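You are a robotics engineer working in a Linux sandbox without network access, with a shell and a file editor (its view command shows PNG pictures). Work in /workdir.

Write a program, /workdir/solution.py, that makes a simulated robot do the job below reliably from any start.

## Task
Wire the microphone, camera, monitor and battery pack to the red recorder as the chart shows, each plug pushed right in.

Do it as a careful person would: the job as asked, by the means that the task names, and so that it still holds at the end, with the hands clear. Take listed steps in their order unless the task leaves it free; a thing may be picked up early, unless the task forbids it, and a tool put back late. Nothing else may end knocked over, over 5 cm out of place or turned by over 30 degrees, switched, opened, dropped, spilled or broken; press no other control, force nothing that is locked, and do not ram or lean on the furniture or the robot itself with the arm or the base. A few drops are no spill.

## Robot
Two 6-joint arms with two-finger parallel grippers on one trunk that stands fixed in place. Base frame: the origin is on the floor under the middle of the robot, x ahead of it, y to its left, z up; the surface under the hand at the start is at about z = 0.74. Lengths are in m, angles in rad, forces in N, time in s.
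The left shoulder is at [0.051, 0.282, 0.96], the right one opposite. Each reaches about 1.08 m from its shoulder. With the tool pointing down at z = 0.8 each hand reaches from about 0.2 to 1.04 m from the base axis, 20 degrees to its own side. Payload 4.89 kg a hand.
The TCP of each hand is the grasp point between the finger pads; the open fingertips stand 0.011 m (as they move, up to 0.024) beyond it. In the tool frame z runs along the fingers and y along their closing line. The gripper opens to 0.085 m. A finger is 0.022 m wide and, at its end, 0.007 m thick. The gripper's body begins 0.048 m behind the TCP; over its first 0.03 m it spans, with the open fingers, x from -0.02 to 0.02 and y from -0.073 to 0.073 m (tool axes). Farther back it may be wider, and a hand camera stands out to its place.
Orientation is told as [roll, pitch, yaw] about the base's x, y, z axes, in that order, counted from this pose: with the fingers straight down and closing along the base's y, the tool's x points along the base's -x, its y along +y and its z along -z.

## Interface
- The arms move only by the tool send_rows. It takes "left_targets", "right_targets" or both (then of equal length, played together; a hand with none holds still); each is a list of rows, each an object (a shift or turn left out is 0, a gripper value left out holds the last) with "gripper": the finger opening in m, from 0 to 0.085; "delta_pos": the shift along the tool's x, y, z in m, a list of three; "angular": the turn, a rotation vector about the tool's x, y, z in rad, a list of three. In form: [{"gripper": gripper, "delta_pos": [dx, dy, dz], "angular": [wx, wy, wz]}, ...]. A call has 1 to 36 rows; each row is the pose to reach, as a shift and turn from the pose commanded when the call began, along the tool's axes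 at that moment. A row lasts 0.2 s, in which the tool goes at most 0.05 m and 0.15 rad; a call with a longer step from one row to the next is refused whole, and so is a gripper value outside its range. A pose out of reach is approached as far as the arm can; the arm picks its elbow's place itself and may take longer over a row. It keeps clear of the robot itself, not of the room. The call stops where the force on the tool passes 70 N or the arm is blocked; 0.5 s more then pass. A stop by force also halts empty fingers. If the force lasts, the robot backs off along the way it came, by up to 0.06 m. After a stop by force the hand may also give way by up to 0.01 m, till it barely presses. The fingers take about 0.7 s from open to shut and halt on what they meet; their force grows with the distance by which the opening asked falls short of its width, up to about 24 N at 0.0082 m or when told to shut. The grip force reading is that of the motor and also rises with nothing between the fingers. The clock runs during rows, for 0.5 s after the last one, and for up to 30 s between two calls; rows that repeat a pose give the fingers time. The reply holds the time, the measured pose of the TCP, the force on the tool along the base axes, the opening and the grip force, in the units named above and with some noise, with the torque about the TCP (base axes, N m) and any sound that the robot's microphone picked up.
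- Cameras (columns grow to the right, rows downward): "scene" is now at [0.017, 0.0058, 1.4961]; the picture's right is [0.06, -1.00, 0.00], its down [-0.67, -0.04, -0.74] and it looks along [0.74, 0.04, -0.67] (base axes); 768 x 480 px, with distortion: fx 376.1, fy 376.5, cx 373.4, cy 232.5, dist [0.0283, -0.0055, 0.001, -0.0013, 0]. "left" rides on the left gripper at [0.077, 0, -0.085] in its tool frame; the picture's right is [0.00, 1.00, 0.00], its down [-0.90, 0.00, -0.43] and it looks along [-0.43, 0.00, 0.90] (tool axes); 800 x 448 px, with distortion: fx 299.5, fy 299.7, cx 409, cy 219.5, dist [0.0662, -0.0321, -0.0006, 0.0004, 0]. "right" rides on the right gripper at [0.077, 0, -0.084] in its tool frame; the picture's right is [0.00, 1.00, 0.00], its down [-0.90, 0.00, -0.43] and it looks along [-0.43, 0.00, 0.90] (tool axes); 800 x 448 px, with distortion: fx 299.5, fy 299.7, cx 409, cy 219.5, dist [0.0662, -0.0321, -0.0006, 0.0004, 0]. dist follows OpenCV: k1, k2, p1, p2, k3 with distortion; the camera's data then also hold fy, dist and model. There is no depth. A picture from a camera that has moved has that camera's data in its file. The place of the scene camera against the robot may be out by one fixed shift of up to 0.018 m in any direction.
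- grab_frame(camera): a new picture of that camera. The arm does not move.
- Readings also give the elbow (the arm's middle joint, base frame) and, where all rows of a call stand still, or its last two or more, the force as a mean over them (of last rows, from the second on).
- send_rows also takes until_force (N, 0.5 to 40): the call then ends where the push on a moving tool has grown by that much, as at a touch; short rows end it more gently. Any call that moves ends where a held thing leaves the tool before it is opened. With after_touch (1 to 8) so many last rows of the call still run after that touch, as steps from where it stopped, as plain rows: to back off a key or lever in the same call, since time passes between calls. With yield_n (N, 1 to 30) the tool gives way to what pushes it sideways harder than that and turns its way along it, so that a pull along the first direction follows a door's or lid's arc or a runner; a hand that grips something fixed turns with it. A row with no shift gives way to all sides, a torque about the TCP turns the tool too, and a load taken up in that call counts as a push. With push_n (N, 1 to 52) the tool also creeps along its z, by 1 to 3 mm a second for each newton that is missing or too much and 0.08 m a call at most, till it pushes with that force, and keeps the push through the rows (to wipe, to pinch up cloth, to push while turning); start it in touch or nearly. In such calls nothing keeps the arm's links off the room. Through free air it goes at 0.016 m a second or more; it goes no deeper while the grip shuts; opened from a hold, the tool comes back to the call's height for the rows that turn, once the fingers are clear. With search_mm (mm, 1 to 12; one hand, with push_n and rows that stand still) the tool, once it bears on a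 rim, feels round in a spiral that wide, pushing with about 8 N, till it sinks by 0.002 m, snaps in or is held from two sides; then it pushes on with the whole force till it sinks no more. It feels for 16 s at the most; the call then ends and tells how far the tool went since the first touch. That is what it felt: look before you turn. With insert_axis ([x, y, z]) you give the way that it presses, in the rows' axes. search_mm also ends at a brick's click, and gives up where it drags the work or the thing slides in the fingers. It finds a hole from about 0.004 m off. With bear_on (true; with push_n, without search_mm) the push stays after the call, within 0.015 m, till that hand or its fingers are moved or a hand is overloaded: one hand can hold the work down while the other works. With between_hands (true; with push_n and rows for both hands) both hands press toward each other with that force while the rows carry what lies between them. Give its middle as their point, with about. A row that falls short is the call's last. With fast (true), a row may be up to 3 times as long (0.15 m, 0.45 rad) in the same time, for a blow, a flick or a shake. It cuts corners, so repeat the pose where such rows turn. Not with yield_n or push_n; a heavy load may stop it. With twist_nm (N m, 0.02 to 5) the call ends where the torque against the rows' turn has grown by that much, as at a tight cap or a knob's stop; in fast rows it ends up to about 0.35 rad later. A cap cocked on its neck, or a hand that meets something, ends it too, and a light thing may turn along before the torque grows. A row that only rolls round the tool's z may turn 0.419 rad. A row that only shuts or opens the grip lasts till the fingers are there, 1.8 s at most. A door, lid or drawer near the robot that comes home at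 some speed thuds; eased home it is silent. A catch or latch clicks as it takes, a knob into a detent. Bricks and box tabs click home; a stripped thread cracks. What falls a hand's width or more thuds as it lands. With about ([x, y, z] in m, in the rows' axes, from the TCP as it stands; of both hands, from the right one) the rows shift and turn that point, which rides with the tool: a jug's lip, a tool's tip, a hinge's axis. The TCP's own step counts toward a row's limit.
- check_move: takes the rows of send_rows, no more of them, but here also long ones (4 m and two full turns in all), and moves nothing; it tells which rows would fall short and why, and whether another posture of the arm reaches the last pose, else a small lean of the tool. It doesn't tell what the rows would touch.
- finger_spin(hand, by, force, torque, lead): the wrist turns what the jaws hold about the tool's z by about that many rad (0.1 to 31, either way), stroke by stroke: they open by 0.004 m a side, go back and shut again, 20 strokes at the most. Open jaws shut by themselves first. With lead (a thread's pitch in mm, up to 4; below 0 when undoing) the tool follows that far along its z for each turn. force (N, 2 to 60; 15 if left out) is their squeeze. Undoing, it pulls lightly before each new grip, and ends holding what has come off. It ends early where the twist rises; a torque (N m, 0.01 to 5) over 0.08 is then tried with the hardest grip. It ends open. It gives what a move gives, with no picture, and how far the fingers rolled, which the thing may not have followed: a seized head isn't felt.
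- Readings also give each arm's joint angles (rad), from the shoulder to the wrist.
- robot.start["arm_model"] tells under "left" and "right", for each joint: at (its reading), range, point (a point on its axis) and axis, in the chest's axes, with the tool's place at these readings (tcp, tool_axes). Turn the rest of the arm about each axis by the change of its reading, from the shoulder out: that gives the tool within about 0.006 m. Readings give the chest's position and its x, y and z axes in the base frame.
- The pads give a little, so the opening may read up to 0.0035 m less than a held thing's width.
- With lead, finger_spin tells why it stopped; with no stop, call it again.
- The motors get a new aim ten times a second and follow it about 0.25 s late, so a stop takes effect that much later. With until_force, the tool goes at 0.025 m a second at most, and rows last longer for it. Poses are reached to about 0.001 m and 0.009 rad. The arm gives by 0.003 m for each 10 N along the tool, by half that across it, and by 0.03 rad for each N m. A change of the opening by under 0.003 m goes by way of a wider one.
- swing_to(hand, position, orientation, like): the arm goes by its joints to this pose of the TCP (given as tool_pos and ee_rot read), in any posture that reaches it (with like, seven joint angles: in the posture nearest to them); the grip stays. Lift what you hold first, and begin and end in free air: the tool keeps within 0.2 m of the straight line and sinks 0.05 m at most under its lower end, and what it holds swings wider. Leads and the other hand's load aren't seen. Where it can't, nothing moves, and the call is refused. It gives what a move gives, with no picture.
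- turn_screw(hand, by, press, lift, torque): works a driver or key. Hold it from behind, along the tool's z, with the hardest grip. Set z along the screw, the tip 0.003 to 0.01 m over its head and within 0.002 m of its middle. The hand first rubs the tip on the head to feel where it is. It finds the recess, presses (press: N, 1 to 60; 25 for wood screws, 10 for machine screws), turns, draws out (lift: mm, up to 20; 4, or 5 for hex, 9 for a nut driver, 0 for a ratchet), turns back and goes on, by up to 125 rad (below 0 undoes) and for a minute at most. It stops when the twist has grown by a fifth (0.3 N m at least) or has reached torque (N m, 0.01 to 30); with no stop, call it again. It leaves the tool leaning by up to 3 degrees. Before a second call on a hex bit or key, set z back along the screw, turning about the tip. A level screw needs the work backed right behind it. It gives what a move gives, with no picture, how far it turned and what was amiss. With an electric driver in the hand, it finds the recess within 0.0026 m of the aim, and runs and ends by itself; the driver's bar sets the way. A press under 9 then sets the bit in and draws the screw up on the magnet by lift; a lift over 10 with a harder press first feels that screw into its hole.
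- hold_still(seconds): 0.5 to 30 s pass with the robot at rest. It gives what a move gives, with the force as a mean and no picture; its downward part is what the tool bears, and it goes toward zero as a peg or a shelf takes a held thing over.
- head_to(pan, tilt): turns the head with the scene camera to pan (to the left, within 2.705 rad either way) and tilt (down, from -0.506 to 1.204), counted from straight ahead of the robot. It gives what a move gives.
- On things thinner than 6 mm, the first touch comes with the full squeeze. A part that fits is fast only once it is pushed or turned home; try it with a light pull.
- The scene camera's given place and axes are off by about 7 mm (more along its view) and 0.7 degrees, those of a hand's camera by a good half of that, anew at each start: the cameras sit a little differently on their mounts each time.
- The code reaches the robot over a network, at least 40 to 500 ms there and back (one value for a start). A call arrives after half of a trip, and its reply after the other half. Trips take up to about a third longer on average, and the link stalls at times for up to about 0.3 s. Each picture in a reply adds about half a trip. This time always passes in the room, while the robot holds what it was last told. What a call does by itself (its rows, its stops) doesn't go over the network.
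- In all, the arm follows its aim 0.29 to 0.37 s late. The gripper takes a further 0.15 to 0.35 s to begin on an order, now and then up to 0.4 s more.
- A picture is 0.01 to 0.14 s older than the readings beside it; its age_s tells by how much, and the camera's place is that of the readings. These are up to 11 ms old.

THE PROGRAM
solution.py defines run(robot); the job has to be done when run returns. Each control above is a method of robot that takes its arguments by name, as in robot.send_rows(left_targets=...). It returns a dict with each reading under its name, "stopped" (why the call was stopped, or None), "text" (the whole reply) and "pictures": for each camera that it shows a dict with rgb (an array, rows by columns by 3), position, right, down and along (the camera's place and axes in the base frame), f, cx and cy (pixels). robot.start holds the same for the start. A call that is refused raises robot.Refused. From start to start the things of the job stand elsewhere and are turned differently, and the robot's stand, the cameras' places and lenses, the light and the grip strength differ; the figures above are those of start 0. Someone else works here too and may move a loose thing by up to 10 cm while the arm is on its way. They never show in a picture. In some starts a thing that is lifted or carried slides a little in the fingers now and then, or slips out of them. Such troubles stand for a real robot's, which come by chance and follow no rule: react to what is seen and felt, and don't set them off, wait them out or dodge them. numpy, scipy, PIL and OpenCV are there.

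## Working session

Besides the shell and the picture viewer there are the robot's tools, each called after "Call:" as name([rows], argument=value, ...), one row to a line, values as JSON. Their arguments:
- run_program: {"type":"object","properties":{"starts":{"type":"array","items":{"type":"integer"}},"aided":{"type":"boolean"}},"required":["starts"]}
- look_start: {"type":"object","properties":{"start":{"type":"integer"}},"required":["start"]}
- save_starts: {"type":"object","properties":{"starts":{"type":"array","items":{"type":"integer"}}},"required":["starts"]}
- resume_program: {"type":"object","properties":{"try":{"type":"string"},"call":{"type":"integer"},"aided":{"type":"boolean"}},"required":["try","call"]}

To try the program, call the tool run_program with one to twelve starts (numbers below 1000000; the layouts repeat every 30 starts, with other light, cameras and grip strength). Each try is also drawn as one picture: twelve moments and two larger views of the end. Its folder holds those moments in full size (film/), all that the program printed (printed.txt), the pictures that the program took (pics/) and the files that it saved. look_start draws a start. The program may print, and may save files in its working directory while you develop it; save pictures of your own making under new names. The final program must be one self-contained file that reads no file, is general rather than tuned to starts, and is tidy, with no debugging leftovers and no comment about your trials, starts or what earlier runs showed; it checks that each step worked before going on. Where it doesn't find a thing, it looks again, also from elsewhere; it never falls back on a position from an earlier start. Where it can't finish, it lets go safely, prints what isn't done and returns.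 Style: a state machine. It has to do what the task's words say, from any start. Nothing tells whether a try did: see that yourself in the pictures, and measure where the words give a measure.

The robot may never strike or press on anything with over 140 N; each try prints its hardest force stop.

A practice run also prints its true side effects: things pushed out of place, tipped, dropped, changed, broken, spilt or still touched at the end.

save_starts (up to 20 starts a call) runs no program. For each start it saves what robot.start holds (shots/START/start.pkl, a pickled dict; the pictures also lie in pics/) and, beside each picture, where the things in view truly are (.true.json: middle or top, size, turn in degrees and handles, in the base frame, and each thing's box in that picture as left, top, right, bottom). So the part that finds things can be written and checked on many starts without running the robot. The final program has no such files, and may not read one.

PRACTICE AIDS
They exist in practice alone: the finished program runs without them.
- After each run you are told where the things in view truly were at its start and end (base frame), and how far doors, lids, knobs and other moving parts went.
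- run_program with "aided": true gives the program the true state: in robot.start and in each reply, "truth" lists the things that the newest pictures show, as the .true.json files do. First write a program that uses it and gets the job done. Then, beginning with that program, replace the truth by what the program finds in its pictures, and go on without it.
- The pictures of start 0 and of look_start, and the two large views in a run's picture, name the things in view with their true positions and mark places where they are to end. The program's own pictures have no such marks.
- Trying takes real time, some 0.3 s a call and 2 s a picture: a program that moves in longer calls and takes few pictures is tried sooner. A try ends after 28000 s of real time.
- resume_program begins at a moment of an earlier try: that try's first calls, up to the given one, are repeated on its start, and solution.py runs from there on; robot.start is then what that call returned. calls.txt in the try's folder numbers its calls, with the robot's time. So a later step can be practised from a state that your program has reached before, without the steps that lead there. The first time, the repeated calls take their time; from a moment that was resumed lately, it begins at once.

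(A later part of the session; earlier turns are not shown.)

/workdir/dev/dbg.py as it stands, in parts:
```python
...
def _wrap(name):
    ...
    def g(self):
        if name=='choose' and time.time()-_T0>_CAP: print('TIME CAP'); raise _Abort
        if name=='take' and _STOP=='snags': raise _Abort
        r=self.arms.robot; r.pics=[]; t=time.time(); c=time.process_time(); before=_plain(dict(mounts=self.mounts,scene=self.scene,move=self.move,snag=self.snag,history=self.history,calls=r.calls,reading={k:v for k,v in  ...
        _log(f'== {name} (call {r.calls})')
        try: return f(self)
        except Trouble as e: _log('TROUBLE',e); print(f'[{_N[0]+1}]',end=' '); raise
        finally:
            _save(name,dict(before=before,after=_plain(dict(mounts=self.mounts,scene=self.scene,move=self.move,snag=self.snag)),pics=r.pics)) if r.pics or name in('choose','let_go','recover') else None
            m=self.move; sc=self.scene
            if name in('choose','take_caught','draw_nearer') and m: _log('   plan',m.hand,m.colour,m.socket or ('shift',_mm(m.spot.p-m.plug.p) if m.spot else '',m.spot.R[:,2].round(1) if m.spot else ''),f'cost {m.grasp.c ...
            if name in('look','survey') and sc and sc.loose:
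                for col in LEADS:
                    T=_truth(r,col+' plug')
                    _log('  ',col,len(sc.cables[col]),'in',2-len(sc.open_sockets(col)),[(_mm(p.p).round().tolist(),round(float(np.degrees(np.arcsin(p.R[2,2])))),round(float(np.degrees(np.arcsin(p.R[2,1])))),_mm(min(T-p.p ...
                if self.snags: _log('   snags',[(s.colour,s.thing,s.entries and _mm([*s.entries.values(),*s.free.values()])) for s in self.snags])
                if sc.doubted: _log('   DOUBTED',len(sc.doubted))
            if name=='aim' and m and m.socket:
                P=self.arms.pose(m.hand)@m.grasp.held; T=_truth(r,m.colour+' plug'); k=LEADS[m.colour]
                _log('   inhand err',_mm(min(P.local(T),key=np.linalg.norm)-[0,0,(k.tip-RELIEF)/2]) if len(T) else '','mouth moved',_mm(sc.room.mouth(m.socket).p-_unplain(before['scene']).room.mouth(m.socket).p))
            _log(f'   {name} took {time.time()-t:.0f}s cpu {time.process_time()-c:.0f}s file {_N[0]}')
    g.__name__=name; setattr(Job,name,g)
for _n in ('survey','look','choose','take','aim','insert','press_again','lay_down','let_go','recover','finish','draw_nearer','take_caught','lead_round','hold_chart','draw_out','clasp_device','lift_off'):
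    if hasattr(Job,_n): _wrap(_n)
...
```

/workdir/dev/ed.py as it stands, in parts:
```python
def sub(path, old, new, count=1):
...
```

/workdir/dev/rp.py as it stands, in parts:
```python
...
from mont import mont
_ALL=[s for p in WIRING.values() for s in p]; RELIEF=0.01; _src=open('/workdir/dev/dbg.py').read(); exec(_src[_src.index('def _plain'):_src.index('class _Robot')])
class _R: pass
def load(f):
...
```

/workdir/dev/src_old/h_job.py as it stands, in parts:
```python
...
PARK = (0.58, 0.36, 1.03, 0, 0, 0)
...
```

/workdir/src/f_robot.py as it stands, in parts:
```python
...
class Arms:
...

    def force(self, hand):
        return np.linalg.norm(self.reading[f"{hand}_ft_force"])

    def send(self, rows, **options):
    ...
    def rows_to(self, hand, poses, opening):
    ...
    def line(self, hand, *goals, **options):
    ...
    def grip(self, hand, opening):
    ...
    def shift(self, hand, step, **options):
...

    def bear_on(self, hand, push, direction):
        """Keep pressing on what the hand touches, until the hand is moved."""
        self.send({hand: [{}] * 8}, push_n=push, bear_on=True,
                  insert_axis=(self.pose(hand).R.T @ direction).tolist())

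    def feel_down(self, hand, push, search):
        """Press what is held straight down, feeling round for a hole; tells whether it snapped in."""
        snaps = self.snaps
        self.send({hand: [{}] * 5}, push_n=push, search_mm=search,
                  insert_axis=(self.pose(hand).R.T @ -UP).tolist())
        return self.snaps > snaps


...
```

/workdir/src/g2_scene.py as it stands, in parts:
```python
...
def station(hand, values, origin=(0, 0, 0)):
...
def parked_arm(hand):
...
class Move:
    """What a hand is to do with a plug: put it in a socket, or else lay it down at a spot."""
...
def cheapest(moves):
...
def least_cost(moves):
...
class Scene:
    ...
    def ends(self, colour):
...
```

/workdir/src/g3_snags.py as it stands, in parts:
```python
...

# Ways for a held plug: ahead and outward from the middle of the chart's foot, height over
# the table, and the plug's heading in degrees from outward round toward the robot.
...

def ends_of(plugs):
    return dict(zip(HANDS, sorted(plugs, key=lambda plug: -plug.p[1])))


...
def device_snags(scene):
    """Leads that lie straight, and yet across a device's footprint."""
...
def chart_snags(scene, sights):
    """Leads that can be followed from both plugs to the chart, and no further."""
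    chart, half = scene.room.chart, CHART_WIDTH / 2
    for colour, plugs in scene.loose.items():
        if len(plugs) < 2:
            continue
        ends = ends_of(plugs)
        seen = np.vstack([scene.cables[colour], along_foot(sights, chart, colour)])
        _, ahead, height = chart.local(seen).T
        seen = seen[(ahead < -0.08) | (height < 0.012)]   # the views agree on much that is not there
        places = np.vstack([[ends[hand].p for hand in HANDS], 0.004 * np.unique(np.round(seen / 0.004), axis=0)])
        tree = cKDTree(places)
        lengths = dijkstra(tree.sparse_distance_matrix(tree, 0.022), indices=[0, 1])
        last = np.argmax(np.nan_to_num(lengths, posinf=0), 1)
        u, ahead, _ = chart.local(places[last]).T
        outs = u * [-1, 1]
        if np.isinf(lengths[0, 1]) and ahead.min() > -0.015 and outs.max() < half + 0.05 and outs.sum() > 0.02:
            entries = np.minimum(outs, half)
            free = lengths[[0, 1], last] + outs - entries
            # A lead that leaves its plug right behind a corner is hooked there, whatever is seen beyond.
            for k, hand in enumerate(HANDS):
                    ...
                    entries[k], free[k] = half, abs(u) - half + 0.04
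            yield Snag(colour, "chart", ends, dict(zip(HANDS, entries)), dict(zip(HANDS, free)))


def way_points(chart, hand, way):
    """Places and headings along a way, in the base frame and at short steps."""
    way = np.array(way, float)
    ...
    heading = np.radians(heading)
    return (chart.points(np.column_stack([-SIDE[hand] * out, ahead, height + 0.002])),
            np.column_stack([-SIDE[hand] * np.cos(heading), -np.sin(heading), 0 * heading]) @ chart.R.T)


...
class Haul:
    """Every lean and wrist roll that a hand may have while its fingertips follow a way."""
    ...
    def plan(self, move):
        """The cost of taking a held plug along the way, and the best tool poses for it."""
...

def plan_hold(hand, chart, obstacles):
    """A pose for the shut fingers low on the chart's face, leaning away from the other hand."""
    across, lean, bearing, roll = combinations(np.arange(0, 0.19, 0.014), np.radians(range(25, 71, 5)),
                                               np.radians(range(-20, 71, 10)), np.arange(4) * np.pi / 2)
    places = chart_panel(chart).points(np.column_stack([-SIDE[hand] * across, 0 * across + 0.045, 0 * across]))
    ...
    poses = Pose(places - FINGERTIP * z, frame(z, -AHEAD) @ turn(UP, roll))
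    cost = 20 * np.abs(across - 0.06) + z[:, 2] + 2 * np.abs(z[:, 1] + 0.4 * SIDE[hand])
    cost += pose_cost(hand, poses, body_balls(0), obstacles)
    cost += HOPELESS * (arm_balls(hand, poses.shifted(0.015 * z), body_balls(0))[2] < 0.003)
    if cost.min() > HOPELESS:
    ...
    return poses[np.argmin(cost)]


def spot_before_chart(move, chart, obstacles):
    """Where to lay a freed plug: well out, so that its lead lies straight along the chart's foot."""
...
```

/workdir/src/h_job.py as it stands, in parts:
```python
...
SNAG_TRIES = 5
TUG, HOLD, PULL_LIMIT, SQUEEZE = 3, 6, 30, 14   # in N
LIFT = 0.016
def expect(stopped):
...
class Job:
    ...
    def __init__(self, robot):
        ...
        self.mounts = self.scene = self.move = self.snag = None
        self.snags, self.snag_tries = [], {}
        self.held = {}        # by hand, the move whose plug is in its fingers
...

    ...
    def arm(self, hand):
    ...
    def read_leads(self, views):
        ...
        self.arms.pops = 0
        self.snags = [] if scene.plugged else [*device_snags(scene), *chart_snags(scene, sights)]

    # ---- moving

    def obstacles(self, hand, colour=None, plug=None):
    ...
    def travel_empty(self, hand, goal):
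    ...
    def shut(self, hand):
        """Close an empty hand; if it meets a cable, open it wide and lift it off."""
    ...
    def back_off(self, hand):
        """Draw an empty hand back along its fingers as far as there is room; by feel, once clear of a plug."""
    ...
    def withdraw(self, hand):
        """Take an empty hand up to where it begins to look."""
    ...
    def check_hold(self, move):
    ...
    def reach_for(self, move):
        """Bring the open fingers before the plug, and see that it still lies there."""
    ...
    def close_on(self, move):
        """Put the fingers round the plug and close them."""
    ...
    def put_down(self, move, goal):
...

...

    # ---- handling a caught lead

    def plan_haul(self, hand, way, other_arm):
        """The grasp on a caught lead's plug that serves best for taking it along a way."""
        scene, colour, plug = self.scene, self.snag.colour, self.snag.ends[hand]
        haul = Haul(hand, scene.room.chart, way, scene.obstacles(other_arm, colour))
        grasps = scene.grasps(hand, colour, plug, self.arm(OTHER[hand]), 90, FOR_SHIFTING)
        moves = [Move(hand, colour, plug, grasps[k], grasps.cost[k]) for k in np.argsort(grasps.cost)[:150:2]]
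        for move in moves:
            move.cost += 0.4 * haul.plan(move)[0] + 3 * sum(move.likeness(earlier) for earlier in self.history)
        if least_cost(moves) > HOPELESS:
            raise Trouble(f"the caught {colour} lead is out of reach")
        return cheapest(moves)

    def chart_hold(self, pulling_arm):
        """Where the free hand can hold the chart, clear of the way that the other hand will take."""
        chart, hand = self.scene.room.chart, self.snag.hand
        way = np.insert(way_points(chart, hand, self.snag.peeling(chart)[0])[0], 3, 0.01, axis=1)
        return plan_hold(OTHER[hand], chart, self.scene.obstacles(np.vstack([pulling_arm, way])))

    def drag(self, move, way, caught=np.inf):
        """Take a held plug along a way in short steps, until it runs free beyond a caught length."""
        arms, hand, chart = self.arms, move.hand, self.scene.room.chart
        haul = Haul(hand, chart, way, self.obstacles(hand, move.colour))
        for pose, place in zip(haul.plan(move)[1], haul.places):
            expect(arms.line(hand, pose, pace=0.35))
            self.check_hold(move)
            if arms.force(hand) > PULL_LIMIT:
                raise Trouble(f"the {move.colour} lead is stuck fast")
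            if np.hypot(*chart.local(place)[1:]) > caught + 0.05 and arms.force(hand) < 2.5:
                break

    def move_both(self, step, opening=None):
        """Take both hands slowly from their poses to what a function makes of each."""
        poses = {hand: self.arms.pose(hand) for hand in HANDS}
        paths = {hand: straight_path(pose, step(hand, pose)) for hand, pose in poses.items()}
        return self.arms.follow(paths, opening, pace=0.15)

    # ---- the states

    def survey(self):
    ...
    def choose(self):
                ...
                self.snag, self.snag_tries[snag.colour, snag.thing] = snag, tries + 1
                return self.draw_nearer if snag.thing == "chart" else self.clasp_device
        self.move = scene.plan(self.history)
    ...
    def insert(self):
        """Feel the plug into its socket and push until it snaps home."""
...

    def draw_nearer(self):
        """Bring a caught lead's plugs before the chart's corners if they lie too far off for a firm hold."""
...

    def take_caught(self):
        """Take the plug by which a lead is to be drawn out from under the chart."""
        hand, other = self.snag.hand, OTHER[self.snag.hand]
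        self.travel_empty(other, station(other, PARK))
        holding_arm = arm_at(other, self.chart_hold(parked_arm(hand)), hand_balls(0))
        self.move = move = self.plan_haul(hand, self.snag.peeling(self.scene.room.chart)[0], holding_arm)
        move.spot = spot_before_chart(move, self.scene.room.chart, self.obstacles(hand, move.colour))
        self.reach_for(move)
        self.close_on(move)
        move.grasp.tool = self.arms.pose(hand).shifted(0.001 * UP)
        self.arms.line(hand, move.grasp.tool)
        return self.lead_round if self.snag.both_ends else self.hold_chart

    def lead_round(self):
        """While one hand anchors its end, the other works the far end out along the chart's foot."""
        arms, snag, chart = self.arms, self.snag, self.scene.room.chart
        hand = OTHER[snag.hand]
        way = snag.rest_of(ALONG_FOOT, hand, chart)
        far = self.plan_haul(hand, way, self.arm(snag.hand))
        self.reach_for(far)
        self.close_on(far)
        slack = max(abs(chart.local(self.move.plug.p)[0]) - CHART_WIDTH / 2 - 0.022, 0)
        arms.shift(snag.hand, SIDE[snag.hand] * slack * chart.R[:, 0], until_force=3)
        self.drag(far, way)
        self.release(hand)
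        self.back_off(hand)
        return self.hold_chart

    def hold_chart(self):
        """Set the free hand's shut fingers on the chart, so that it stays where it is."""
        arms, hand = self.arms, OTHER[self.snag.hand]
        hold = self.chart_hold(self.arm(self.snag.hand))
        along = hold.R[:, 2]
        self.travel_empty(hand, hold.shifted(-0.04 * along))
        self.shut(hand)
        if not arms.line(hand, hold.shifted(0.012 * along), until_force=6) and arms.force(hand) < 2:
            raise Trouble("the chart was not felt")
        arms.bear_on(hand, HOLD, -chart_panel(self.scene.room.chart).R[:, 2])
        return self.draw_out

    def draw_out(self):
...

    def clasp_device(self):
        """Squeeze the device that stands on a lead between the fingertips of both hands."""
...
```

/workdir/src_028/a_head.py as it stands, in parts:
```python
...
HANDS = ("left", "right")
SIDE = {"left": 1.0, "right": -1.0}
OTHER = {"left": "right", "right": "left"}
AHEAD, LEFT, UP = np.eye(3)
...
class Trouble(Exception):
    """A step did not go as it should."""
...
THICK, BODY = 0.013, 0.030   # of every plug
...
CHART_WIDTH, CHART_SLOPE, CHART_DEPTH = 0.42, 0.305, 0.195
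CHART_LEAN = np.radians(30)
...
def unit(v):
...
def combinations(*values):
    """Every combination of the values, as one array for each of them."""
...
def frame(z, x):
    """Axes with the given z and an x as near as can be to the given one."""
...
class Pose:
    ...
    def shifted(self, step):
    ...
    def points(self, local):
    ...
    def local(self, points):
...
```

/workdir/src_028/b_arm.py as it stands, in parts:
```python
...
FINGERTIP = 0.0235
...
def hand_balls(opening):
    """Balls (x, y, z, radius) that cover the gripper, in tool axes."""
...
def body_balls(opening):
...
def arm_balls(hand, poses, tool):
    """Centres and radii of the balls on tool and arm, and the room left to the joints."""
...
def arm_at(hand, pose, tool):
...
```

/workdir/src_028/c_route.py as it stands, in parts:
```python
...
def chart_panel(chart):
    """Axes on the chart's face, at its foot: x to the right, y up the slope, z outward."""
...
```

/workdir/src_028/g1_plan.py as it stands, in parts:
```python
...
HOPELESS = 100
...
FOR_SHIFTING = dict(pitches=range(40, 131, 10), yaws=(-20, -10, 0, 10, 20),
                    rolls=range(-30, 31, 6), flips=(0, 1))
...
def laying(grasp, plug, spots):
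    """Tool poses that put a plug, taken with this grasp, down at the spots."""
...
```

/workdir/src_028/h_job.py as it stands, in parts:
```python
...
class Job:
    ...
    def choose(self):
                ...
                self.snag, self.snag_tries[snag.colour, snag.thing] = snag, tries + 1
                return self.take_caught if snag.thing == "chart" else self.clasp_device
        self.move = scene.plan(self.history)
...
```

```bash
cd /workdir; cat src/g2_scene.py; cat src/c_route.py
```

```text
# --------------------------------------------------------------------- planning

# A pose of the left hand (x, y, z, then degrees about x, y and z); the right mirrors it.
PARK = (0.58, 0.36, 1.03, 0, 0, 0)


def station(hand, values, origin=(0, 0, 0)):
    return tilted(hand, values[:3], *values[3:]).shifted(origin)


def parked_arm(hand):
    return arm_at(hand, station(hand, PARK), hand_balls(0))


@dataclass
class Move:
    """What a hand is to do with a plug: put it in a socket, or else lay it down at a spot."""
    hand: str
    colour: str
    plug: Pose
    grasp: Grasp
    cost: float = 0.0
    socket: Socket = None
    spin: float = 0.0
    spot: Pose = None

    def likeness(self, other):
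        """0 for another plug or purpose, 1 for the same, and 2 if the grasp is the same too."""
        if (self.colour != other.colour or (self.socket is None) != (other.socket is None)
                or distance(self.plug.p, other.plug.p) > 0.12):
            return 0
        return 1 + int(angle_between(self.grasp.tool.R, other.grasp.tool.R) < 0.15)


def cheapest(moves):
    return min(moves, key=lambda move: move.cost, default=None)


def least_cost(moves):
    return min((move.cost for move in moves), default=np.inf)


@dataclass
class Scene:
    """What the last look showed, and which sockets have their plugs."""
    room: Room
    plugged: dict = field(default_factory=dict)   # by socket, the turn of its plug
    doubted: list = field(default_factory=list)   # sockets whose plugs may have come loose
    cables: dict = field(default_factory=dict)    # by colour, places on the lead
    loose: dict = field(default_factory=dict)     # by colour, poses of the loose plugs

    def open_sockets(self, colour=None):
        return [socket for socket in SOCKETS
                if socket not in self.plugged and colour in (None, socket.colour)]

    def other_end(self, colour, plug):
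        ends = [end for end in self.ends(colour) if distance(end, plug.p) > 0.012]
        return ends[0] if ends else plug.p - 0.3 * plug.R[:, 2]

    def obstacles(self, other_arm, colour=None, plug=None):
        """All that is in a hand's way, but for a colour's whole lead or the plug to be taken."""
        def counts(its_colour, places, reach):
            if its_colour != colour:
                return np.ones(np.shape(places)[:-1], bool)
            return distance(places, plug.p) > reach if plug else np.zeros(np.shape(places)[:-1], bool)

        balls = [other_arm + [0, 0, 0, 0.025]]
        stem = [(0, 0, z, CABLE / 2) for z in (-0.028, -0.036, -0.044)]
        for socket, spin in self.plugged.items():
            seated = self.room.seated(socket, spin)
            if not plug or distance(seated.p, plug.p) > 0.012:
                balls.append(placed(seated, np.vstack([plug_balls(LEADS[socket.colour]), stem])))
        # Loose plugs may be brushed, as they slide aside.
        balls += [placed(other, plug_balls(LEADS[its_colour])) - [0, 0, 0, 0.003] for its_colour in LEADS
                  for other in self.loose[its_colour] if counts(its_colour, other.p, 0.012)]
        cables = np.vstack([places[counts(its_colour, places, 0.13)]
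                            for its_colour, places in self.cables.items()])
        for end in itertools.chain(*map(self.ends, LEADS)):
            cables = cables[distance(cables, end) > 0.022]
        return Obstacles(self.room.boxes(), np.vstack(balls), cables)

    # ---- keeping up with what is seen

    def update(self, sights, pops):
        """Find the cables and loose plugs anew; a pop that no empty socket explains puts all in doubt."""
        found = find_cables(sights, self.room)
        self.cables = {colour: places[places[:, 3] > 0.7, :3] for colour, places in found.items()}
        signs = {socket: self.sign_of_plug(sights, socket) for socket in self.plugged}
        for colour, places in found.items():
            filled = sorted(set(WIRING[colour]) & set(signs), key=signs.get)
            suspects = [socket for socket in filled if pops and signs[socket] < 0.9]
            for socket in filled:
                apart = distance(places[:, :3], self.room.seated(socket).p)
                places = places[apart > (0.02 if socket in suspects else 0.04)]
            wanted = 2 - len(filled)
            self.loose[colour] = [
                plug for plug in find_plugs(sights, colour, places, wanted + len(suspects))
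                if all(distance(plug.p, self.room.seated(socket).p) > 0.015 for socket in filled)]
            for socket in suspects[:max(len(self.loose[colour]) - wanted, 0)]:
                del self.plugged[socket]
            self.drop_strays(colour)
            self.fill_gaps(sights, colour)
        if len(signs) - len(self.plugged) < pops:
            self.doubted = sorted(self.plugged, key=lambda socket: signs[socket] < 0)

    def plugs(self, colour):
        seated = [self.room.seated(socket) for socket in WIRING[colour] if socket in self.plugged]
        return seated + self.loose[colour]

    def ends(self, colour):
        return [plug.p for plug in self.plugs(colour)]

    def fill_gaps(self, sights, colour):
        """Follow a lead that rises from a socket through the places where few views show it."""
        plugs = self.plugs(colour)
        if len(plugs) == 2 > len(self.loose[colour]):
            courses = [follow_lead(sights, self.room, colour, *ends) for ends in (plugs, plugs[::-1])]
            self.cables[colour] = np.vstack([self.cables[colour], max(courses, key=lambda course: course[0])[1]])

    def drop_strays(self, colour):
        """Forget specks, and places that the lead is too short to reach."""
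        places = self.cables[colour]
        detour = sum(distance(places, end) for end in self.ends(colour))
        self.cables[colour] = places[(run_lengths(places) > 0.035) & (detour < LEADS[colour].length + 0.07)]

    def sign_of_plug(self, sights, socket):
        """1 or more if a lead of the right colour is seen to rise from a socket, below 0 if not."""
        seated = self.room.seated(socket)
        x, y, z = (self.cables[socket.colour] - seated.p).T
        if np.any((z > -0.005) & (z < 0.08) & (np.hypot(x, y) < 0.008 + 0.35 * z)):
            return 1.0
        stem = seated.points(np.outer(np.linspace(-0.035, 0.005, 9), UP))
        return sum(sight.support(socket.colour, stem).mean() for sight in sights)

    def all_seen(self):
        return all(len(self.loose[colour]) == len(self.open_sockets(colour)) for colour in LEADS)

    def guess_lead(self, move):
        """Until the next look, take a lead that was just moved to arch to its other end."""
        colour = move.colour
        self.cables[colour] = np.zeros((0, 3))
        if move.socket in self.plugged:
            others = [socket for socket in WIRING[colour] if socket != move.socket]
            a = self.room.seated(move.socket).p
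            b = self.room.seated(others[0]).p if others[0] in self.plugged else self.other_end(colour, move.plug)
            far_share = 1 if others[0] in self.plugged else 0.2
            t, rise = combinations(np.linspace(0.05, 0.95, 40), (0.10, 0.15, 0.21))[..., None]
            self.cables[colour] = (a + t * t * (3 - 2 * t) * (b - a)
                                   + 3 * t * (1 - t) * (1 - t + t * far_share) * rise * UP)
        self.loose[colour] = []

    # ---- choosing the next move

    def tasks(self):
        """The open sockets in their order, each with the loose plug that is meant for it."""
        meant = {}
        for colour, (recorder, device) in WIRING.items():
            sockets = [socket for socket in (device, recorder) if socket not in self.plugged]
            plugs = sorted(self.loose[colour], key=lambda plug: distance(plug.p, self.room.mouth(device).p))
            if len(plugs) < len(sockets):
                sockets = sorted(sockets, key=lambda socket: sum(
                    distance(plug.p, self.room.mouth(socket).p) for plug in plugs))
            meant.update(zip(sockets, plugs))
        return [(socket, meant[socket]) for socket in SOCKETS if socket in meant]

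    def plan(self, history):
        """The first plug in the order that can be wired well, or else brought to where it can."""
        def priced(moves, delay):
            for move in moves:
                move.cost += delay + 3 * sum(move.likeness(earlier) ** 1.3 for earlier in history)
                move.cost += 7 * sum(bool(move.spot and earlier.spot) for earlier in history
                                     if earlier.colour == move.colour)
            return moves

        moves, waiting = [], self.open_sockets()
        flat_waits = any(socket.device == "recorder" and LEADS[socket.colour].flat for socket in waiting)
        for socket, plug in self.tasks():
            crowds = flat_waits and socket.device == "recorder" and not LEADS[socket.colour].flat
            delay = 8 * waiting.index(socket) + 15 * (socket.colour != waiting[0].colour) + 30 * crowds
            if delay < least_cost(moves):
                moves += priced(self.plan_wiring(plug, socket), delay)
            if delay + 20 < least_cost(moves):
                moves += priced(self.plan_shifts(plug, socket), delay)
        if least_cost(moves) > 2 * HOPELESS:
            raise Trouble("no loose plug is seen within reach")
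        return cheapest(moves)

    def grasps(self, hand, colour, plug, other_arm, best_pitch, options):
        return grasp_options(hand, plug, (LEADS[colour].width, THICK),
                             self.obstacles(other_arm, colour, plug), best_pitch, **options)

    def plan_wiring(self, plug, socket):
        """Moves that take a plug straight to its socket."""
        colour, moves = socket.colour, []
        for hand in HANDS:
            other_arm = parked_arm(OTHER[hand])
            grasps = self.grasps(hand, colour, plug, other_arm, 45, FOR_WIRING)
            obstacles, other_end = self.obstacles(other_arm, colour), self.other_end(colour, plug)
            insertions = {}
            for k in np.flatnonzero(grasps.cost < 50)[np.argsort(grasps.cost[grasps.cost < 50])]:
                grasp = grasps[k]
                way = tuple(grasp.held.R.round(2).flat)
                if way not in insertions:
                    insertions[way] = plan_insertion(hand, grasp, socket, self.room, obstacles, other_end)
                cost, spin = insertions[way]
                cost += LEADS[colour].flat * (grasp.roll / 0.11) ** 2
                if cost < HOPELESS:
                    moves.append(Move(hand, colour, plug, grasp, grasp.cost + cost, socket, spin))
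        return moves

    def plan_press(self, socket, history):
        """A move that takes hold of a plug in its socket, to push it home again, or None."""
        colour, spin = socket.colour, self.plugged[socket]
        plug, moves = self.room.seated(socket, spin), []
        for hand in HANDS:
            grasps = self.grasps(hand, colour, plug, parked_arm(OTHER[hand]), 45, FOR_WIRING)
            moves += [Move(hand, colour, plug, grasps[k], grasps.cost[k], socket, spin)
                      for k in np.flatnonzero(grasps.cost < 50)]
        for move in moves:
            move.cost += 5 * sum(move.likeness(earlier) for earlier in history)
        return cheapest(moves)

    def plan_shifts(self, plug, socket):
        """Moves that lay a plug, taken by its body or its cable, where it can be wired from."""
        colour, moves = socket.colour, []
        for hand in HANDS:
            other_arm = parked_arm(OTHER[hand])
            grasps = [self.grasps(hand, colour, plug, other_arm, 80, FOR_SHIFTING).best()]
            if grasps[0].cost > 8:
                grasps += pinch_options(hand, plug, self.cables[colour],
                                        self.obstacles(other_arm, colour, plug))
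            moves += [Move(hand, colour, plug, grasp, grasp.cost) for grasp in grasps if grasp.cost < 60]
        moves = sorted(moves, key=lambda move: move.cost)[:2]
        for move in moves:
            cost, move.spot = self.best_spot(move, socket)
            move.cost = 12 + 0.7 * move.cost + cost
        return [move for move in moves if move.cost < HOPELESS]

    def best_spot(self, move, socket):
        """Where to lay a plug so that it is easy to wire from there, and the cost of doing both."""
        colour, plug, kind = move.colour, move.plug, LEADS[move.colour]
        around = self.obstacles(parked_arm(OTHER[move.hand]), colour)
        other_end = self.other_end(colour, plug)
        dx, dy, swing = combinations(np.arange(-0.2, 0.21, 0.02), np.arange(-0.21, 0.22, 0.03),
                                     np.radians(range(-100, 101, 20)))
        spots = Pose(np.column_stack([plug.p[0] + dx, plug.p[1] + dy, TABLE + THICK / 2 + 0 * dx]),
                     turn(UP, yaw_of(plug.R[:, 2]) + swing) @ frame(AHEAD, UP))
        span = distance(spots.p, other_end)
        cost = 15 * np.hypot(dx, dy) + 0.5 * np.abs(swing)
        cost += HOPELESS * (distance(spots.p, plug.p) + 0.06 * np.abs(swing) < 0.025)
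        # The cable is springy: the plug stays put if it points away from the other end, well out.
        cost += 3 * (1 - np.sum(spots.R[..., 2] * unit(level(spots.p - other_end)), 1))
        cost += 15 * np.maximum(0.7 * kind.length - span, 0)
        longest = distance(plug.p, other_end)
        if len(self.loose[colour]) == 2:
            cost += 100 * np.maximum(longest - 0.03 - span, 0)
            longest += 0.15
        cost += 200 * np.maximum(span - max(kind.length - 0.07, longest), 0)
        margin = spots.points([(0, 0, z) for z in (-0.04, -0.015, 0.015)]), 0.02
        cost += 4 * nearness(around.clearance(*margin, table=False), 0.006)
        cost += 2 * pressing(around.cable_clearance(*margin), 0.005)
        cost += HOPELESS * (np.abs(self.room.chart.local(spots.p)[:, 1] + 0.16) > 0.14)
        few = np.argsort(cost)[:400]
        spots, cost = spots[few], cost[few]
        body = body_balls(kind.width + 0.009)
        cost += pose_cost(move.hand, laying(move.grasp, plug, spots), body, around)
        retake = spots @ Pose(np.array([0.019, 0, -0.0145]), turn(LEFT, -np.pi / 4))
        rough = np.minimum(*(pose_cost(hand, retake.shifted(0.015 * AHEAD), body,
                                       self.obstacles(parked_arm(OTHER[hand]), colour)) for hand in HANDS))
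        few = np.argsort(cost + rough)[:6]
        others = [other for other in self.loose[colour] if distance(other.p, plug.p) > 0.012]
        later = replace(self, cables={**self.cables, colour: np.zeros((0, 3))},
                        loose={**self.loose, colour: others})
        totals = [cost[k] + min(least_cost(later.plan_wiring(spots[k], socket)), HOPELESS) for k in few]
        return min(totals), spots[few[np.argmin(totals)]]


# ------------------------------------------------------- obstacles and routes

ROW_SHIFT, ROW_TURN = 0.045, 0.14


def box(pose, low, high):
    low, high = np.array(low, float), np.array(high, float)
    return Pose(pose.points([(low + high) / 2])[0], pose.R), (high - low) / 2


def box_distance(solid, points):
    pose, half = solid
    beyond = np.abs(pose.local(points)) - half
    x, y, z = np.moveaxis(beyond, -1, 0)
    return np.sqrt(np.maximum(beyond, 0) ** 2 @ np.ones(3)) + np.minimum(np.maximum(np.maximum(x, y), z), 0)


def device_boxes(name, pose):
    return [box(pose, (u0, v0, 0), (u1, v1, top)) for u0, u1, v0, v1, top in SOLIDS[name]]


def chart_panel(chart):
    """Axes on the chart's face, at its foot: x to the right, y up the slope, z outward."""
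    return chart @ Pose(np.zeros(3), turn(AHEAD, np.pi / 2 - CHART_LEAN))


def chart_boxes(chart):
    half = CHART_WIDTH / 2
    return [box(chart_panel(chart), (-half, 0, -0.06), (half, CHART_SLOPE, 0)),
            box(chart, (-half, 0.11, 0), (half, CHART_DEPTH, 0.19))]


class Obstacles:
    """The table, hard boxes and balls, and places on cables, which give way."""

    def __init__(self, boxes, balls=(), cables=()):
        self.boxes, self.balls = boxes, np.reshape(balls, (-1, 4))
        self.ball_tree = cKDTree(self.balls[:, :3])
        self.cable_tree = cKDTree(np.reshape(cables, (-1, 3)))

    def clearance(self, centres, radii, table=True):
        """Least distance of each set of balls to anything hard."""
        gap, nearest = self.ball_tree.query(centres, distance_upper_bound=0.22)
        gap -= np.append(self.balls[:, 3], 0)[nearest]
        for solid in self.boxes:
            gap = np.minimum(gap, box_distance(solid, centres))
        if table:
            gap = np.minimum(gap, centres[..., 2] - TABLE)
        return (gap - radii).min(-1)

    def cable_clearance(self, centres, radii):
        gap, _ = self.cable_tree.query(centres, eps=0.05, distance_upper_bound=0.09)
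        return (gap - radii).min(-1)


def nearness(gap, scale):
    """A cost that is 1 at a touch and grows e-fold for each scale nearer."""
    return np.exp(np.minimum(-gap / scale, 10))


def pressing(gap, scale):
    """A cost that fades before a touch and grows by 1 for each scale beyond it."""
    return np.logaddexp(0, -gap / scale)


def to_coordinates(hand, pose):
    """Place, lean from the vertical and wrist roll: straight lines in these suit the arm."""
    one = stack([pose])
    z = pose.R[:, 2]
    lean = z[:2] * np.arccos(np.clip(-z[2], -1, 1)) / max(np.hypot(*z[:2]), 1e-9)
    return np.r_[pose.p, lean, Posture(hand, one.p, one.R[..., 2]).roll_of(one.R)]


def leaning_direction(leans):
    """Directions that lean from straight down by some angles ahead and to the left."""
    size = np.linalg.norm(leans, axis=1)
    return np.column_stack([leans * np.sinc(size / np.pi)[:, None], -np.cos(size)])


def from_coordinates(hand, c):
    return Pose(c[:, :3], Posture(hand, c[:, :3], leaning_direction(c[:, 3:5])).axes_at(c[:, 5]))


def along_corners(corners, steps):
    t = np.linspace(0, 1, steps, endpoint=False)[:, None]
    legs = corners[..., :-1, None, :] + t * np.diff(corners, axis=-2)[..., None, :]
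    return np.concatenate([legs.reshape(*corners.shape[:-2], -1, 6), corners[..., -1:, :]], -2)


def rows_between(poses):
    """The share of a row that each step of a path takes."""
    return np.maximum(np.linalg.norm(np.diff(poses.p, axis=-2), axis=-1) / ROW_SHIFT,
                      angle_between(poses.R[..., 1:, :, :], poses.R[..., :-1, :, :]) / ROW_TURN)


def find_route(hand, start, goal, tool, obstacles, rng, tether=None):
    """A dense path of tool poses that is short and keeps well clear, or None.

    A tether (place, length) keeps the fingertips within a cable's length of a place.
    """
    a, b = to_coordinates(hand, start), to_coordinates(hand, goal)
    centres, radii, room = arm_balls(hand, stack([start, goal]), tool)
    least_gap = min(0.004, obstacles.clearance(centres, radii).min() - 0.001)
    least_room = min(0, room[0] - 0.001)

    def judge(vias, steps):
        ends = np.broadcast_to(a, (len(vias), 1, 6)), np.broadcast_to(b, (len(vias), 1, 6))
        c = along_corners(np.concatenate([ends[0], vias, ends[1]], 1), steps)
        poses = from_coordinates(hand, c.reshape(-1, 6))
        centres, radii, room = arm_balls(hand, poses, tool)
        gap = obstacles.clearance(centres, radii)
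        barred = (gap < least_gap) | (room < least_room)
        pain = 40 * nearness(gap, 0.008) + 30 * nearness(room, 0.002) + 200 * barred
        pain += 30 * pressing(obstacles.cable_clearance(centres, radii), 0.01)
        if tether:
            tips = poses.p + FINGERTIP * poses.R[..., 2]
            pain += 3000 * np.maximum(distance(tips, tether[0]) - tether[1], 0)
        shape = c.shape[:2]
        poses = Pose(poses.p.reshape(*shape, 3), poses.R.reshape(*shape, 3, 3))
        pain = pain.reshape(shape)
        cost = np.sum(rows_between(poses) * (1 + np.maximum(pain[:, 1:], pain[:, :-1])), 1)
        return cost, barred.reshape(shape).any(1), poses

    def ways_out(end, pose, other):
        back, rise, share = rng.uniform(0, (0.14, 0.2, 0.4), (70, 3)).T[..., None] * (
            rng.random((3, 70, 1)) < 0.7)
        return end + np.r_[UP, 0, 0, 0] * rise - np.r_[pose.R[:, 2], 0, 0, 0] * back + share * (other - end)

    spread = np.array([0.04, 0.04, 0.04, 0.2, 0.2, 0.2]) + 0.1 * np.abs(b - a)
    for _ in range(3):
        vias = np.stack([ways_out(a, start, b), ways_out(b, goal, a)], 1)
        for size in (1, 0.8, 0.5, 0.3):
            best = vias[np.argsort(judge(vias, 11)[0])[:6]]
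            steps = size * spread * rng.standard_normal((36, 2, 6)) * (rng.random((36, 2, 6)) < 0.5)
            vias = np.concatenate([best, np.tile(best, (6, 1, 1)) + steps])
        cost, barred, paths = judge(vias[np.argsort(judge(vias, 11)[0])[:4]], 60)
        if not barred.all():
            return paths[np.argmin(np.where(barred, np.inf, cost))]
    return None


def straight_path(*corners):
    """A dense path through poses, straight from each to the next."""
    t = np.linspace(0, 1, 41)
    legs = []
    for a, b in zip(corners, corners[1:]):
        rotation = Rotation.from_matrix(a.R.T @ b.R).as_rotvec()
        legs.append(Pose(a.p + t[:, None] * (b.p - a.p), a.R @ turn(rotation, t)))
    return stack(legs)
```

```bash
cd /workdir; cp -r src src_029; python3 - <<'EOF'
import re
exec(open('/workdir/dev/ed.py').read())
s=open('src/g3_snags.py').read()
a=s.index('# Ways for a held plug'); b=s.index('def ends_of')
s=s[:a]+'''# A way for the tail of a held plug: ahead and outward from the middle of the chart's foot, height
# over the table, and the plug's heading in degrees from outward round toward the robot.
ROUND_CORNER = [(0.0, 0.226, 0.002, 10), (-0.009, 0.222, 0.007, 30), (-0.014, 0.212, 0.011, 55),
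                (-0.016, 0.204, 0.012, 65)]
TAIL = 0.025          # from a plug's middle to where its cable can bend
NEAR_CORNER = 0.165   # a lead that goes in farther out than this is first peeled to PAST_CORNER
PAST_CORNER = 0.10
LEANS, ROLLS = np.radians(range(-60, 61, 10)), np.radians(range(-165, 166, 15))
CLASP = 0.04          # the opening of fingers that carry a device between them


@dataclass
class Snag:
    """A lead that is caught under a device, or in the chart's fold; the dicts go by each side's hand."""
    colour: str
    thing: str
    ends: dict             # the plug
    entries: dict = None   # how far out from the chart's middle the lead goes in
    free: dict = None      # the length of the lead from the plug to there
    hand: str = None       # that is to peel it out

    def at_corner(self, hand):
        return self.entries[hand] > NEAR_CORNER

    @property
    def goal(self):
        """How far out on the peeling hand's side the next pass ends."""
        return PAST_CORNER if self.at_corner(self.hand) else -self.entries[OTHER[self.hand]]

    @property
    def length(self):
        """The length of the lead that is free after the next pass."""
        return self.free[self.hand] + self.entries[self.hand] - self.goal

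    def way_to_foot(self, chart):
        """A way that brings the plug before the place where its lead goes in."""
        plug, outward = self.ends[self.hand], -SIDE[self.hand]
        u, ahead, height = chart.local(plug.p - TAIL * plug.R[:, 2])
        x, y, _ = plug.R[:, 2] @ chart.R
        heading = np.degrees(np.arctan2(-y, outward * x))
        if self.entries[self.hand] > CHART_WIDTH / 2 - 0.02 and ahead > -0.02:
            return [place for place in ROUND_CORNER if place[3] >= min(heading, 65)]
        return [(min(ahead, -0.016), outward * u, max(height, 0.02), heading)]

    def way_out(self):
        """A way that keeps the lead square to the chart's foot, and its plug askew to the pull."""
        entry, free = self.entries[self.hand], self.free[self.hand]
        spare = 0 if self.at_corner(self.hand) else 0.12
        lengths = np.arange(free + 0.01, self.length + spare + 0.02, 0.03)
        angles = np.interp(lengths, (0.05, 0.3), (105, 85))
        heights = np.minimum(0.42 * lengths - 0.01, 0.095)
        reach = np.sqrt((lengths - TAIL) ** 2 - heights ** 2)
        outs = entry + free - lengths + reach * np.cos(np.radians(angles))
        return np.column_stack([0.005 - reach * np.sin(np.radians(angles)), np.maximum(outs, -0.02),
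                                heights, angles - 40])

    def way(self, chart):
        return np.vstack([self.way_to_foot(chart), self.way_out()])


'''+s[b:]
open('src/g3_snags.py','w').write(s)
sub('g3_snags.py','''            yield Snag(colour, "chart", ends, dict(zip(HANDS, entries)), dict(zip(HANDS, free)))''','''            yield Snag(colour, "chart", ends, dict(zip(HANDS, entries)), dict(zip(HANDS, free)),
                       HANDS[np.argmax(entries)])''')
sub('g3_snags.py','''    """Places and headings along a way, in the base frame and at short steps."""''','''    """Places and headings of a plug along a way, in the base frame and at short steps."""''')
sub('g3_snags.py','''    return (chart.points(np.column_stack([-SIDE[hand] * out, ahead, height + 0.002])),
            np.column_stack([-SIDE[hand] * np.cos(heading), -np.sin(heading), 0 * heading]) @ chart.R.T)''','''    headings = np.column_stack([-SIDE[hand] * np.cos(heading), -np.sin(heading), 0 * heading]) @ chart.R.T
    tails = chart.points(np.column_stack([-SIDE[hand] * out, ahead, height + 0.002]))
    return tails + TAIL * headings, headings''')
sub('g3_snags.py','''def plan_hold(hand, chart, obstacles):
    """A pose for the shut fingers low on the chart's face, leaning away from the other hand."""
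    across, lean, bearing, roll = combinations(np.arange(0, 0.19, 0.014), np.radians(range(25, 71, 5)),
                                               np.radians(range(-20, 71, 10)), np.arange(4) * np.pi / 2)''','''def plan_hold(hand, chart, wanted, obstacles):
    """A pose for the shut fingers low on the chart's face, some way out to the hand's own side."""
    across, lean, bearing, roll = combinations(np.arange(-0.1, 0.15, 0.015), np.radians(range(25, 71, 5)),
                                               np.radians(range(-20, 71, 10)), np.arange(4) * np.pi / 2)''')
sub('g3_snags.py','cost = 20 * np.abs(across - 0.06)','cost = 40 * np.abs(across - wanted)')
sub('g3_snags.py',"cost += HOPELESS * (arm_balls(hand, poses.shifted(0.015 * z), body_balls(0))[2] < 0.003)","cost += HOPELESS * (arm_balls(hand, poses.shifted(0.02 * z), body_balls(0))[2] < 0.003)")

s=open('src/h_job.py').read()
a=s.index('    # ---- handling a caught lead'); b=s.index('    def move_both')
s=s[:a]+'''    # ---- handling a caught lead

    def plan_haul(self, other_arm):
        """The grasp on a caught lead's plug that serves best for peeling it out of the chart."""
        scene, hand, colour = self.scene, self.snag.hand, self.snag.colour
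        chart, plug = scene.room.chart, self.snag.ends[hand]
        haul = Haul(hand, chart, self.snag.way(chart), scene.obstacles(other_arm, colour))
        grasps = scene.grasps(hand, colour, plug, self.arm(OTHER[hand]), 90, FOR_SHIFTING)
        moves = [Move(hand, colour, plug, grasps[k], grasps.cost[k])
                 for k in np.argsort(grasps.cost)[:150:2]]
        for move in moves:
            move.cost += 0.4 * haul.plan(move)[0] + 3 * sum(map(move.likeness, self.history))
        if least_cost(moves) > HOPELESS:
            raise Trouble(f"the caught {colour} lead is out of reach")
        return cheapest(moves)

    def chart_hold(self, pulling_arm):
        """Where the free hand can hold the chart close to the pull, and leave the other hand room."""
        snag, chart = self.snag, self.scene.room.chart
        places = way_points(chart, snag.hand, snag.way(chart))[0]
        balls = [np.insert(places + rise * (UP + 0.4 * SIDE[snag.hand] * LEFT - 0.2 * AHEAD), 3, radius, axis=1)
                 for rise, radius in ((0, 0.01), (0.13, 0.03))]
        wanted = np.clip(-snag.goal, -0.09, 0.06)
        return plan_hold(OTHER[snag.hand], chart, wanted, self.scene.obstacles(np.vstack([pulling_arm, *balls])))

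    def work_loose(self, move):
        """Keep a steady pull on a lead that sticks, and work it round and round until it gives."""
        arms, hand = self.arms, move.hand
        for pull in PULLS:
            start, direction = arms.pose(hand).p, unit(unit(-arms.load(hand)) * [1, 1, 0.5] + 0.1 * UP)
            stopped = arms.pull_round(hand, pull, direction)
            self.check_hold(move)
            expect(stopped)
            if (arms.pose(hand).p - start) @ direction > 0.025 or arms.force(hand) < 3:
                return
        raise Trouble(f"the {move.colour} lead is stuck fast")

'''+s[b:]
a=s.index('    def draw_nearer'); b=s.index('    def clasp_device')
s=s[:a]+'''    def take_caught(self):
        """Take the plug by which a lead is to be peeled out of the chart's fold."""
        hand, other = self.snag.hand, OTHER[self.snag.hand]
        self.travel_empty(other, station(other, PARK))
        self.move = move = self.plan_haul(arm_at(other, self.chart_hold(parked_arm(hand)), hand_balls(0)))
        move.spot = spot_before_chart(move, self.scene.room.chart, self.obstacles(hand, move.colour))
        self.reach_for(move)
        self.close_on(move)
        move.grasp.tool = self.arms.pose(hand).shifted(0.001 * UP)
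        self.arms.line(hand, move.grasp.tool)
        return self.hold_chart

    def hold_chart(self):
        """Press the free hand's shut fingers on the chart, so that it cannot follow the lead."""
        arms, hand, room = self.arms, OTHER[self.snag.hand], self.scene.room
        hold, panel = self.chart_hold(self.arm(self.snag.hand)), chart_panel(room.chart)
        self.travel_empty(hand, hold.shifted(-0.04 * hold.R[:, 2]))
        self.shut(hand)
        arms.line(hand, hold.shifted(0.008 * panel.R[:, 2]), until_force=6)
        arms.line(hand, hold.shifted(0.02 * room.chart.R[:, 1]), until_force=HOLD, pace=0.05)
        if arms.force(hand) < 2:
            raise Trouble("the chart was not felt")
        depth = -panel.local(arms.pose(hand).points([(0, 0, FINGERTIP)])[0])[2]
        room.chart = room.chart.shifted(np.clip(depth / np.cos(CHART_LEAN) + 0.004, 0, 0.02) * room.chart.R[:, 1])
        arms.shift(hand, -0.002 * panel.R[:, 2])
        return self.draw_out

    def draw_out(self):
        """Peel the lead out of the chart, past its corner or all the way."""
        arms, snag, move, chart = self.arms, self.snag, self.move, self.scene.room.chart
        hand, last_pass = move.hand, not snag.at_corner(move.hand)
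        haul = Haul(hand, chart, snag.way(chart), self.obstacles(hand, move.colour))
        poses = haul.plan(replace(move, grasp=replace(move.grasp, tool=arms.pose(hand))))[1]
        for pose, place in zip(poses, haul.places):
            reach = np.hypot(*chart.local(place)[1:])
            if reach < np.hypot(*chart.local((arms.pose(hand) @ move.grasp.held).p)[1:]) - 0.01 and reach > 0.05:
                continue
            stopped = arms.line(hand, pose, until_force=max(PULLS[0] - arms.force(hand), 2))
            self.check_hold(move)
            if reach > 0.04 and arms.force(hand) > (4 if stopped else PULLS[0]):
                self.work_loose(move)
            if reach > snag.length + 0.05 and arms.force(hand) < 2.5:
                break
        if last_pass and arms.force(hand) > 4:
            raise Trouble(f"the {move.colour} lead is still caught")
        arms.shift(hand, 0.01 * chart.R[:, 1])
        self.back_off(OTHER[hand])
        if last_pass:
            self.snag_tries[move.colour, "chart"] = SNAG_TRIES
        else:
            snag.free[hand], snag.entries[hand] = snag.length, snag.goal
            snag.ends[hand] = arms.pose(hand) @ move.grasp.held
            if not snag.at_corner(OTHER[hand]):
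                return self.hold_chart
        self.scene.cables[move.colour] = np.zeros((0, 3))
        self.travel_empty(OTHER[hand], station(OTHER[hand], PARK))
        return self.lay_down if last_pass else self.change_ends

    def change_ends(self):
        """Lay the plug down before the chart, as the lead is hooked at the other corner too."""
        move = self.move
        self.put_down(move, laying(move.grasp, move.plug, move.spot))
        self.arms.grip(move.hand, THICK + 0.01)
        del self.held[move.hand]
        self.withdraw(move.hand)
        self.snag.hand, self.move = OTHER[move.hand], None
        return self.take_caught

'''+s[b:]
open('src/h_job.py','w').write(s)
sub('h_job.py','return self.draw_nearer if','return self.take_caught if')
sub('h_job.py','TUG, HOLD, PULL_LIMIT, SQUEEZE = 3, 6, 30, 14   # in N','TUG, HOLD, SQUEEZE, PULLS = 3, 8, 14, (10, 14, 19, 25, 31)   # in N')
sub('h_job.py','''        self.snags = [] if scene.plugged else [*device_snags(scene), *chart_snags(scene, sights)]''','''        self.snags = [] if scene.plugged else [*device_snags(scene), *chart_snags(scene, sights)]
        if self.snag_tries or self.history:   # leads are caught from the outset or not at all
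            self.snags = [snag for snag in self.snags if (snag.colour, snag.thing) in self.caught]
        self.caught |= {(snag.colour, snag.thing) for snag in self.snags}''')
sub('h_job.py','self.snags, self.snag_tries = [], {}','self.snags, self.caught, self.snag_tries = [], set(), {}')
sub('f_robot.py','''    def force(self, hand):
        return np.linalg.norm(self.reading[f"{hand}_ft_force"])''','''    def load(self, hand):
        return np.array(self.reading[f"{hand}_ft_force"], float)

    def force(self, hand):
        return np.linalg.norm(self.load(hand))''')
s=open('src/f_robot.py').read()
a=s.index('    def bear_on'); b=s.index('    def feel_down')
s=s[:a]+'''    def pull_round(self, hand, pull, direction):
        """Pull with a steady force, while the hand goes round a small circle across the pull."""
        pose, angles = self.pose(hand), np.linspace(0, 2 * np.pi, 17)[1:]
        circle = np.column_stack([0.008 * (1 - np.cos(angles)), 0.013 * np.sin(angles), 0 * angles])
        rows = self.rows_to(hand, pose.shifted(circle @ frame(direction, UP).T), None)
        return self.send({hand: rows}, push_n=pull, insert_axis=(pose.R.T @ direction).tolist())

'''+s[b:]
open('src/f_robot.py','w').write(s)
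sub('/workdir/dev/dbg.py',"'draw_nearer','take_caught','lead_round',","'change_ends','take_caught',")
sub('/workdir/dev/dbg.py',"if name in('choose','take_caught','draw_nearer') and m","if name in('choose','take_caught') and m")
EOF
cat dev/fake.py; cat dev/sn.py
```

```text
# smoke test: kinematic fake robot, vision stubbed by the surveyed scene
import sys,os,copy,traceback
exec(open('dev/lib.py').read()); exec(open('dev/dbg.py').read())
class Fake:
    class Refused(Exception): pass
    def __init__(s,n,fail):
        s.start=pickle.load(open(f'/workdir/shots/{n}/start.pkl','rb')); s.cur={k:v for k,v in s.start.items() if k!='pictures'}; s.t=0; s.fail=fail; s.rng=np.random.default_rng(n)
        s.scene,s.snags=_unplain(pickle.load(open(f'/workdir/data/snag{n}.pkl','rb'))); s.loose={c:list(v) for c,v in s.scene.loose.items()}; s.held={}; s.moved=set()
    def send_rows(s,**kw):
        c=dict(s.cur,stopped=None,heard=None); J=_J[0]
        for h in HANDS:
            rows=kw.get(h+'_targets')
            if not rows: continue
            n=len(rows); assert n<=36
            R=Rotation.from_euler('xyz',c[h+'_ee_rot']).as_matrix()@FINGERS_DOWN; p=np.array(c[h+'_tool_pos']); lp=np.zeros(3); lr=Rotation.identity(); g=None
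            for r in rows:
                dp=np.array(r.get('delta_pos',[0,0,0])); dr=Rotation.from_rotvec(r.get('angular',[0,0,0]))
                assert np.linalg.norm(dp-lp)<=0.05 and (lr.inv()*dr).magnitude()<=0.15,(dp,lp,(lr.inv()*dr).magnitude())
                s.t+=max(0.2,np.linalg.norm(dp-lp)/0.025 if 'until_force' in kw else 0); lp,lr=dp,dr
                if 'gripper' in r: g=r['gripper']; assert 0<=g<=0.085
            T=Pose(p+R@lp,R@lr.as_matrix())
            if 'until_force' in kw and J.snag and J.move and h!=J.move.hand and h not in s.held and c[h+'_gripper_width']<0.001 and kw['until_force']==6: c['stopped']='touch'
            if g is not None:
                if g==0 and h not in s.held and c[h+'_gripper_width']>0.001:
                    near=[(distance(q.p,T.p+FINGERTIP*T.R[:,2]),col,i) for col in LEADS for i,q in enumerate(s.loose[col])]
                    if near and min(near)[0]<0.12 and h in J.held:
                        _,col,i=min(x for x in near if x[1]==J.held[h].colour); s.held[h]=(col,T.inverse()@s.loose[col].pop(i),J.held[h].grasp.width); s.moved.add(col)
                if g>0 and h in s.held and g>s.held[h][2]:
                    col,P,_=s.held.pop(h); P=T@P
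                    if not s.__dict__.pop('snapped',0): s.loose[col].append(Pose(np.r_[P.p[:2],TABLE+THICK/2],frame(level(P.R[:,2]),UP)))
                c[h+'_gripper_width']=max(g,s.held[h][2]-0.0005 if h in s.held else 0)
            if 'search_mm' in kw:
                s.t+=8
                if s.rng.random()>s.fail: c['heard']='snap'; s.snapped=1
            c[h+'_tool_pos']=list(T.p); c[h+'_ee_rot']=list(Rotation.from_matrix(T.R@FINGERS_DOWN.T).as_euler('xyz'))
        both=J.snag and J.snag.thing!='chart' and 'left_targets' in kw and 'right_targets' in kw and len(kw['left_targets'])==1
        if both: s.moved.add(J.snag.colour)
        for h in HANDS: c[h+'_ft_force']=[0,15*bool(both),0]
        s.t+=0.9; c['clock']=s.t; s.cur=c; return c
def _survey(self):
    self.tour(SURVEY); F=self.arms.robot.r
    if not self.scene: self.scene=F.scene
    self.read_leads([]); return self.choose
def _read(self,views):
    F=self.arms.robot.r; sc=self.scene
    for c in LEADS:
        sc.loose[c]=list(F.loose[c])
    self.snags=[x for x in F.snags if x.colour not in F.moved]
    for x in self.snags:
        x.ends=ends_of(sc.loose[x.colour])
Job.survey=_survey; _survey.__name__='survey'; _wrap('survey'); Job.read_leads=_read; Job.view=lambda s,h: None
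Sight=lambda *a: None; confirm_plug=lambda s,c,p: p; locate=lambda v,n,p,r: p; find_device=lambda v,n,p,r:(p,1.0); _truth=lambda *a: []
fail=float(os.environ.get('FAIL',0))
for n in map(int,sys.argv[1:]):
    os.makedirs(f'/tmp/f{n}',exist_ok=True); os.chdir(f'/tmp/f{n}'); os.system('rm -f *.pkl'); _T0=time.time(); _N[0]=0; t=time.process_time(); r=Fake(n,fail); print('---',n,flush=True)
    try: run(r)
    except Exception: traceback.print_exc()
    print('sim',round(r.t),'cpu',round(time.process_time()-t),flush=True)
# red plugs against the chart's foot, first surveys
exec(open('dev/lib.py').read()); exec(open('dev/rp.py').read())
import re
rows=[]
for f in sorted(glob.glob('runs/02[3-9]_start*/001_survey.pkl')+glob.glob('runs/03*_start*/001_survey.pkl')):
    s=int(re.search(r'start(\d+)',f).group(1))
    try: sc=_unplain(pickle.load(open(f,'rb'))['after'])['scene']
    except Exception as e: continue
    if not sc or len(sc.loose['red'])<2: continue
    ch=sc.room.chart; E=ends_of(sc.loose['red'])
    lg=open(f.replace('001_survey.pkl','log.txt')).read().split('== choose')[0]; m=re.search(r'snags (.*)',lg)
    rows.append((s%30,s,f[5:8],f'foot x {ch.p[0]:.3f}',[(_mm(ch.local(E[h].p))[:2].round().tolist(),round(1000*ch.local(E[h].p-0.04*E[h].R[:,2])[1])) for h in HANDS],re.sub(r"[ '\(\)]+|array",' ',m.group(1)) if m else ''))
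for r in sorted(rows): print(*r)
```

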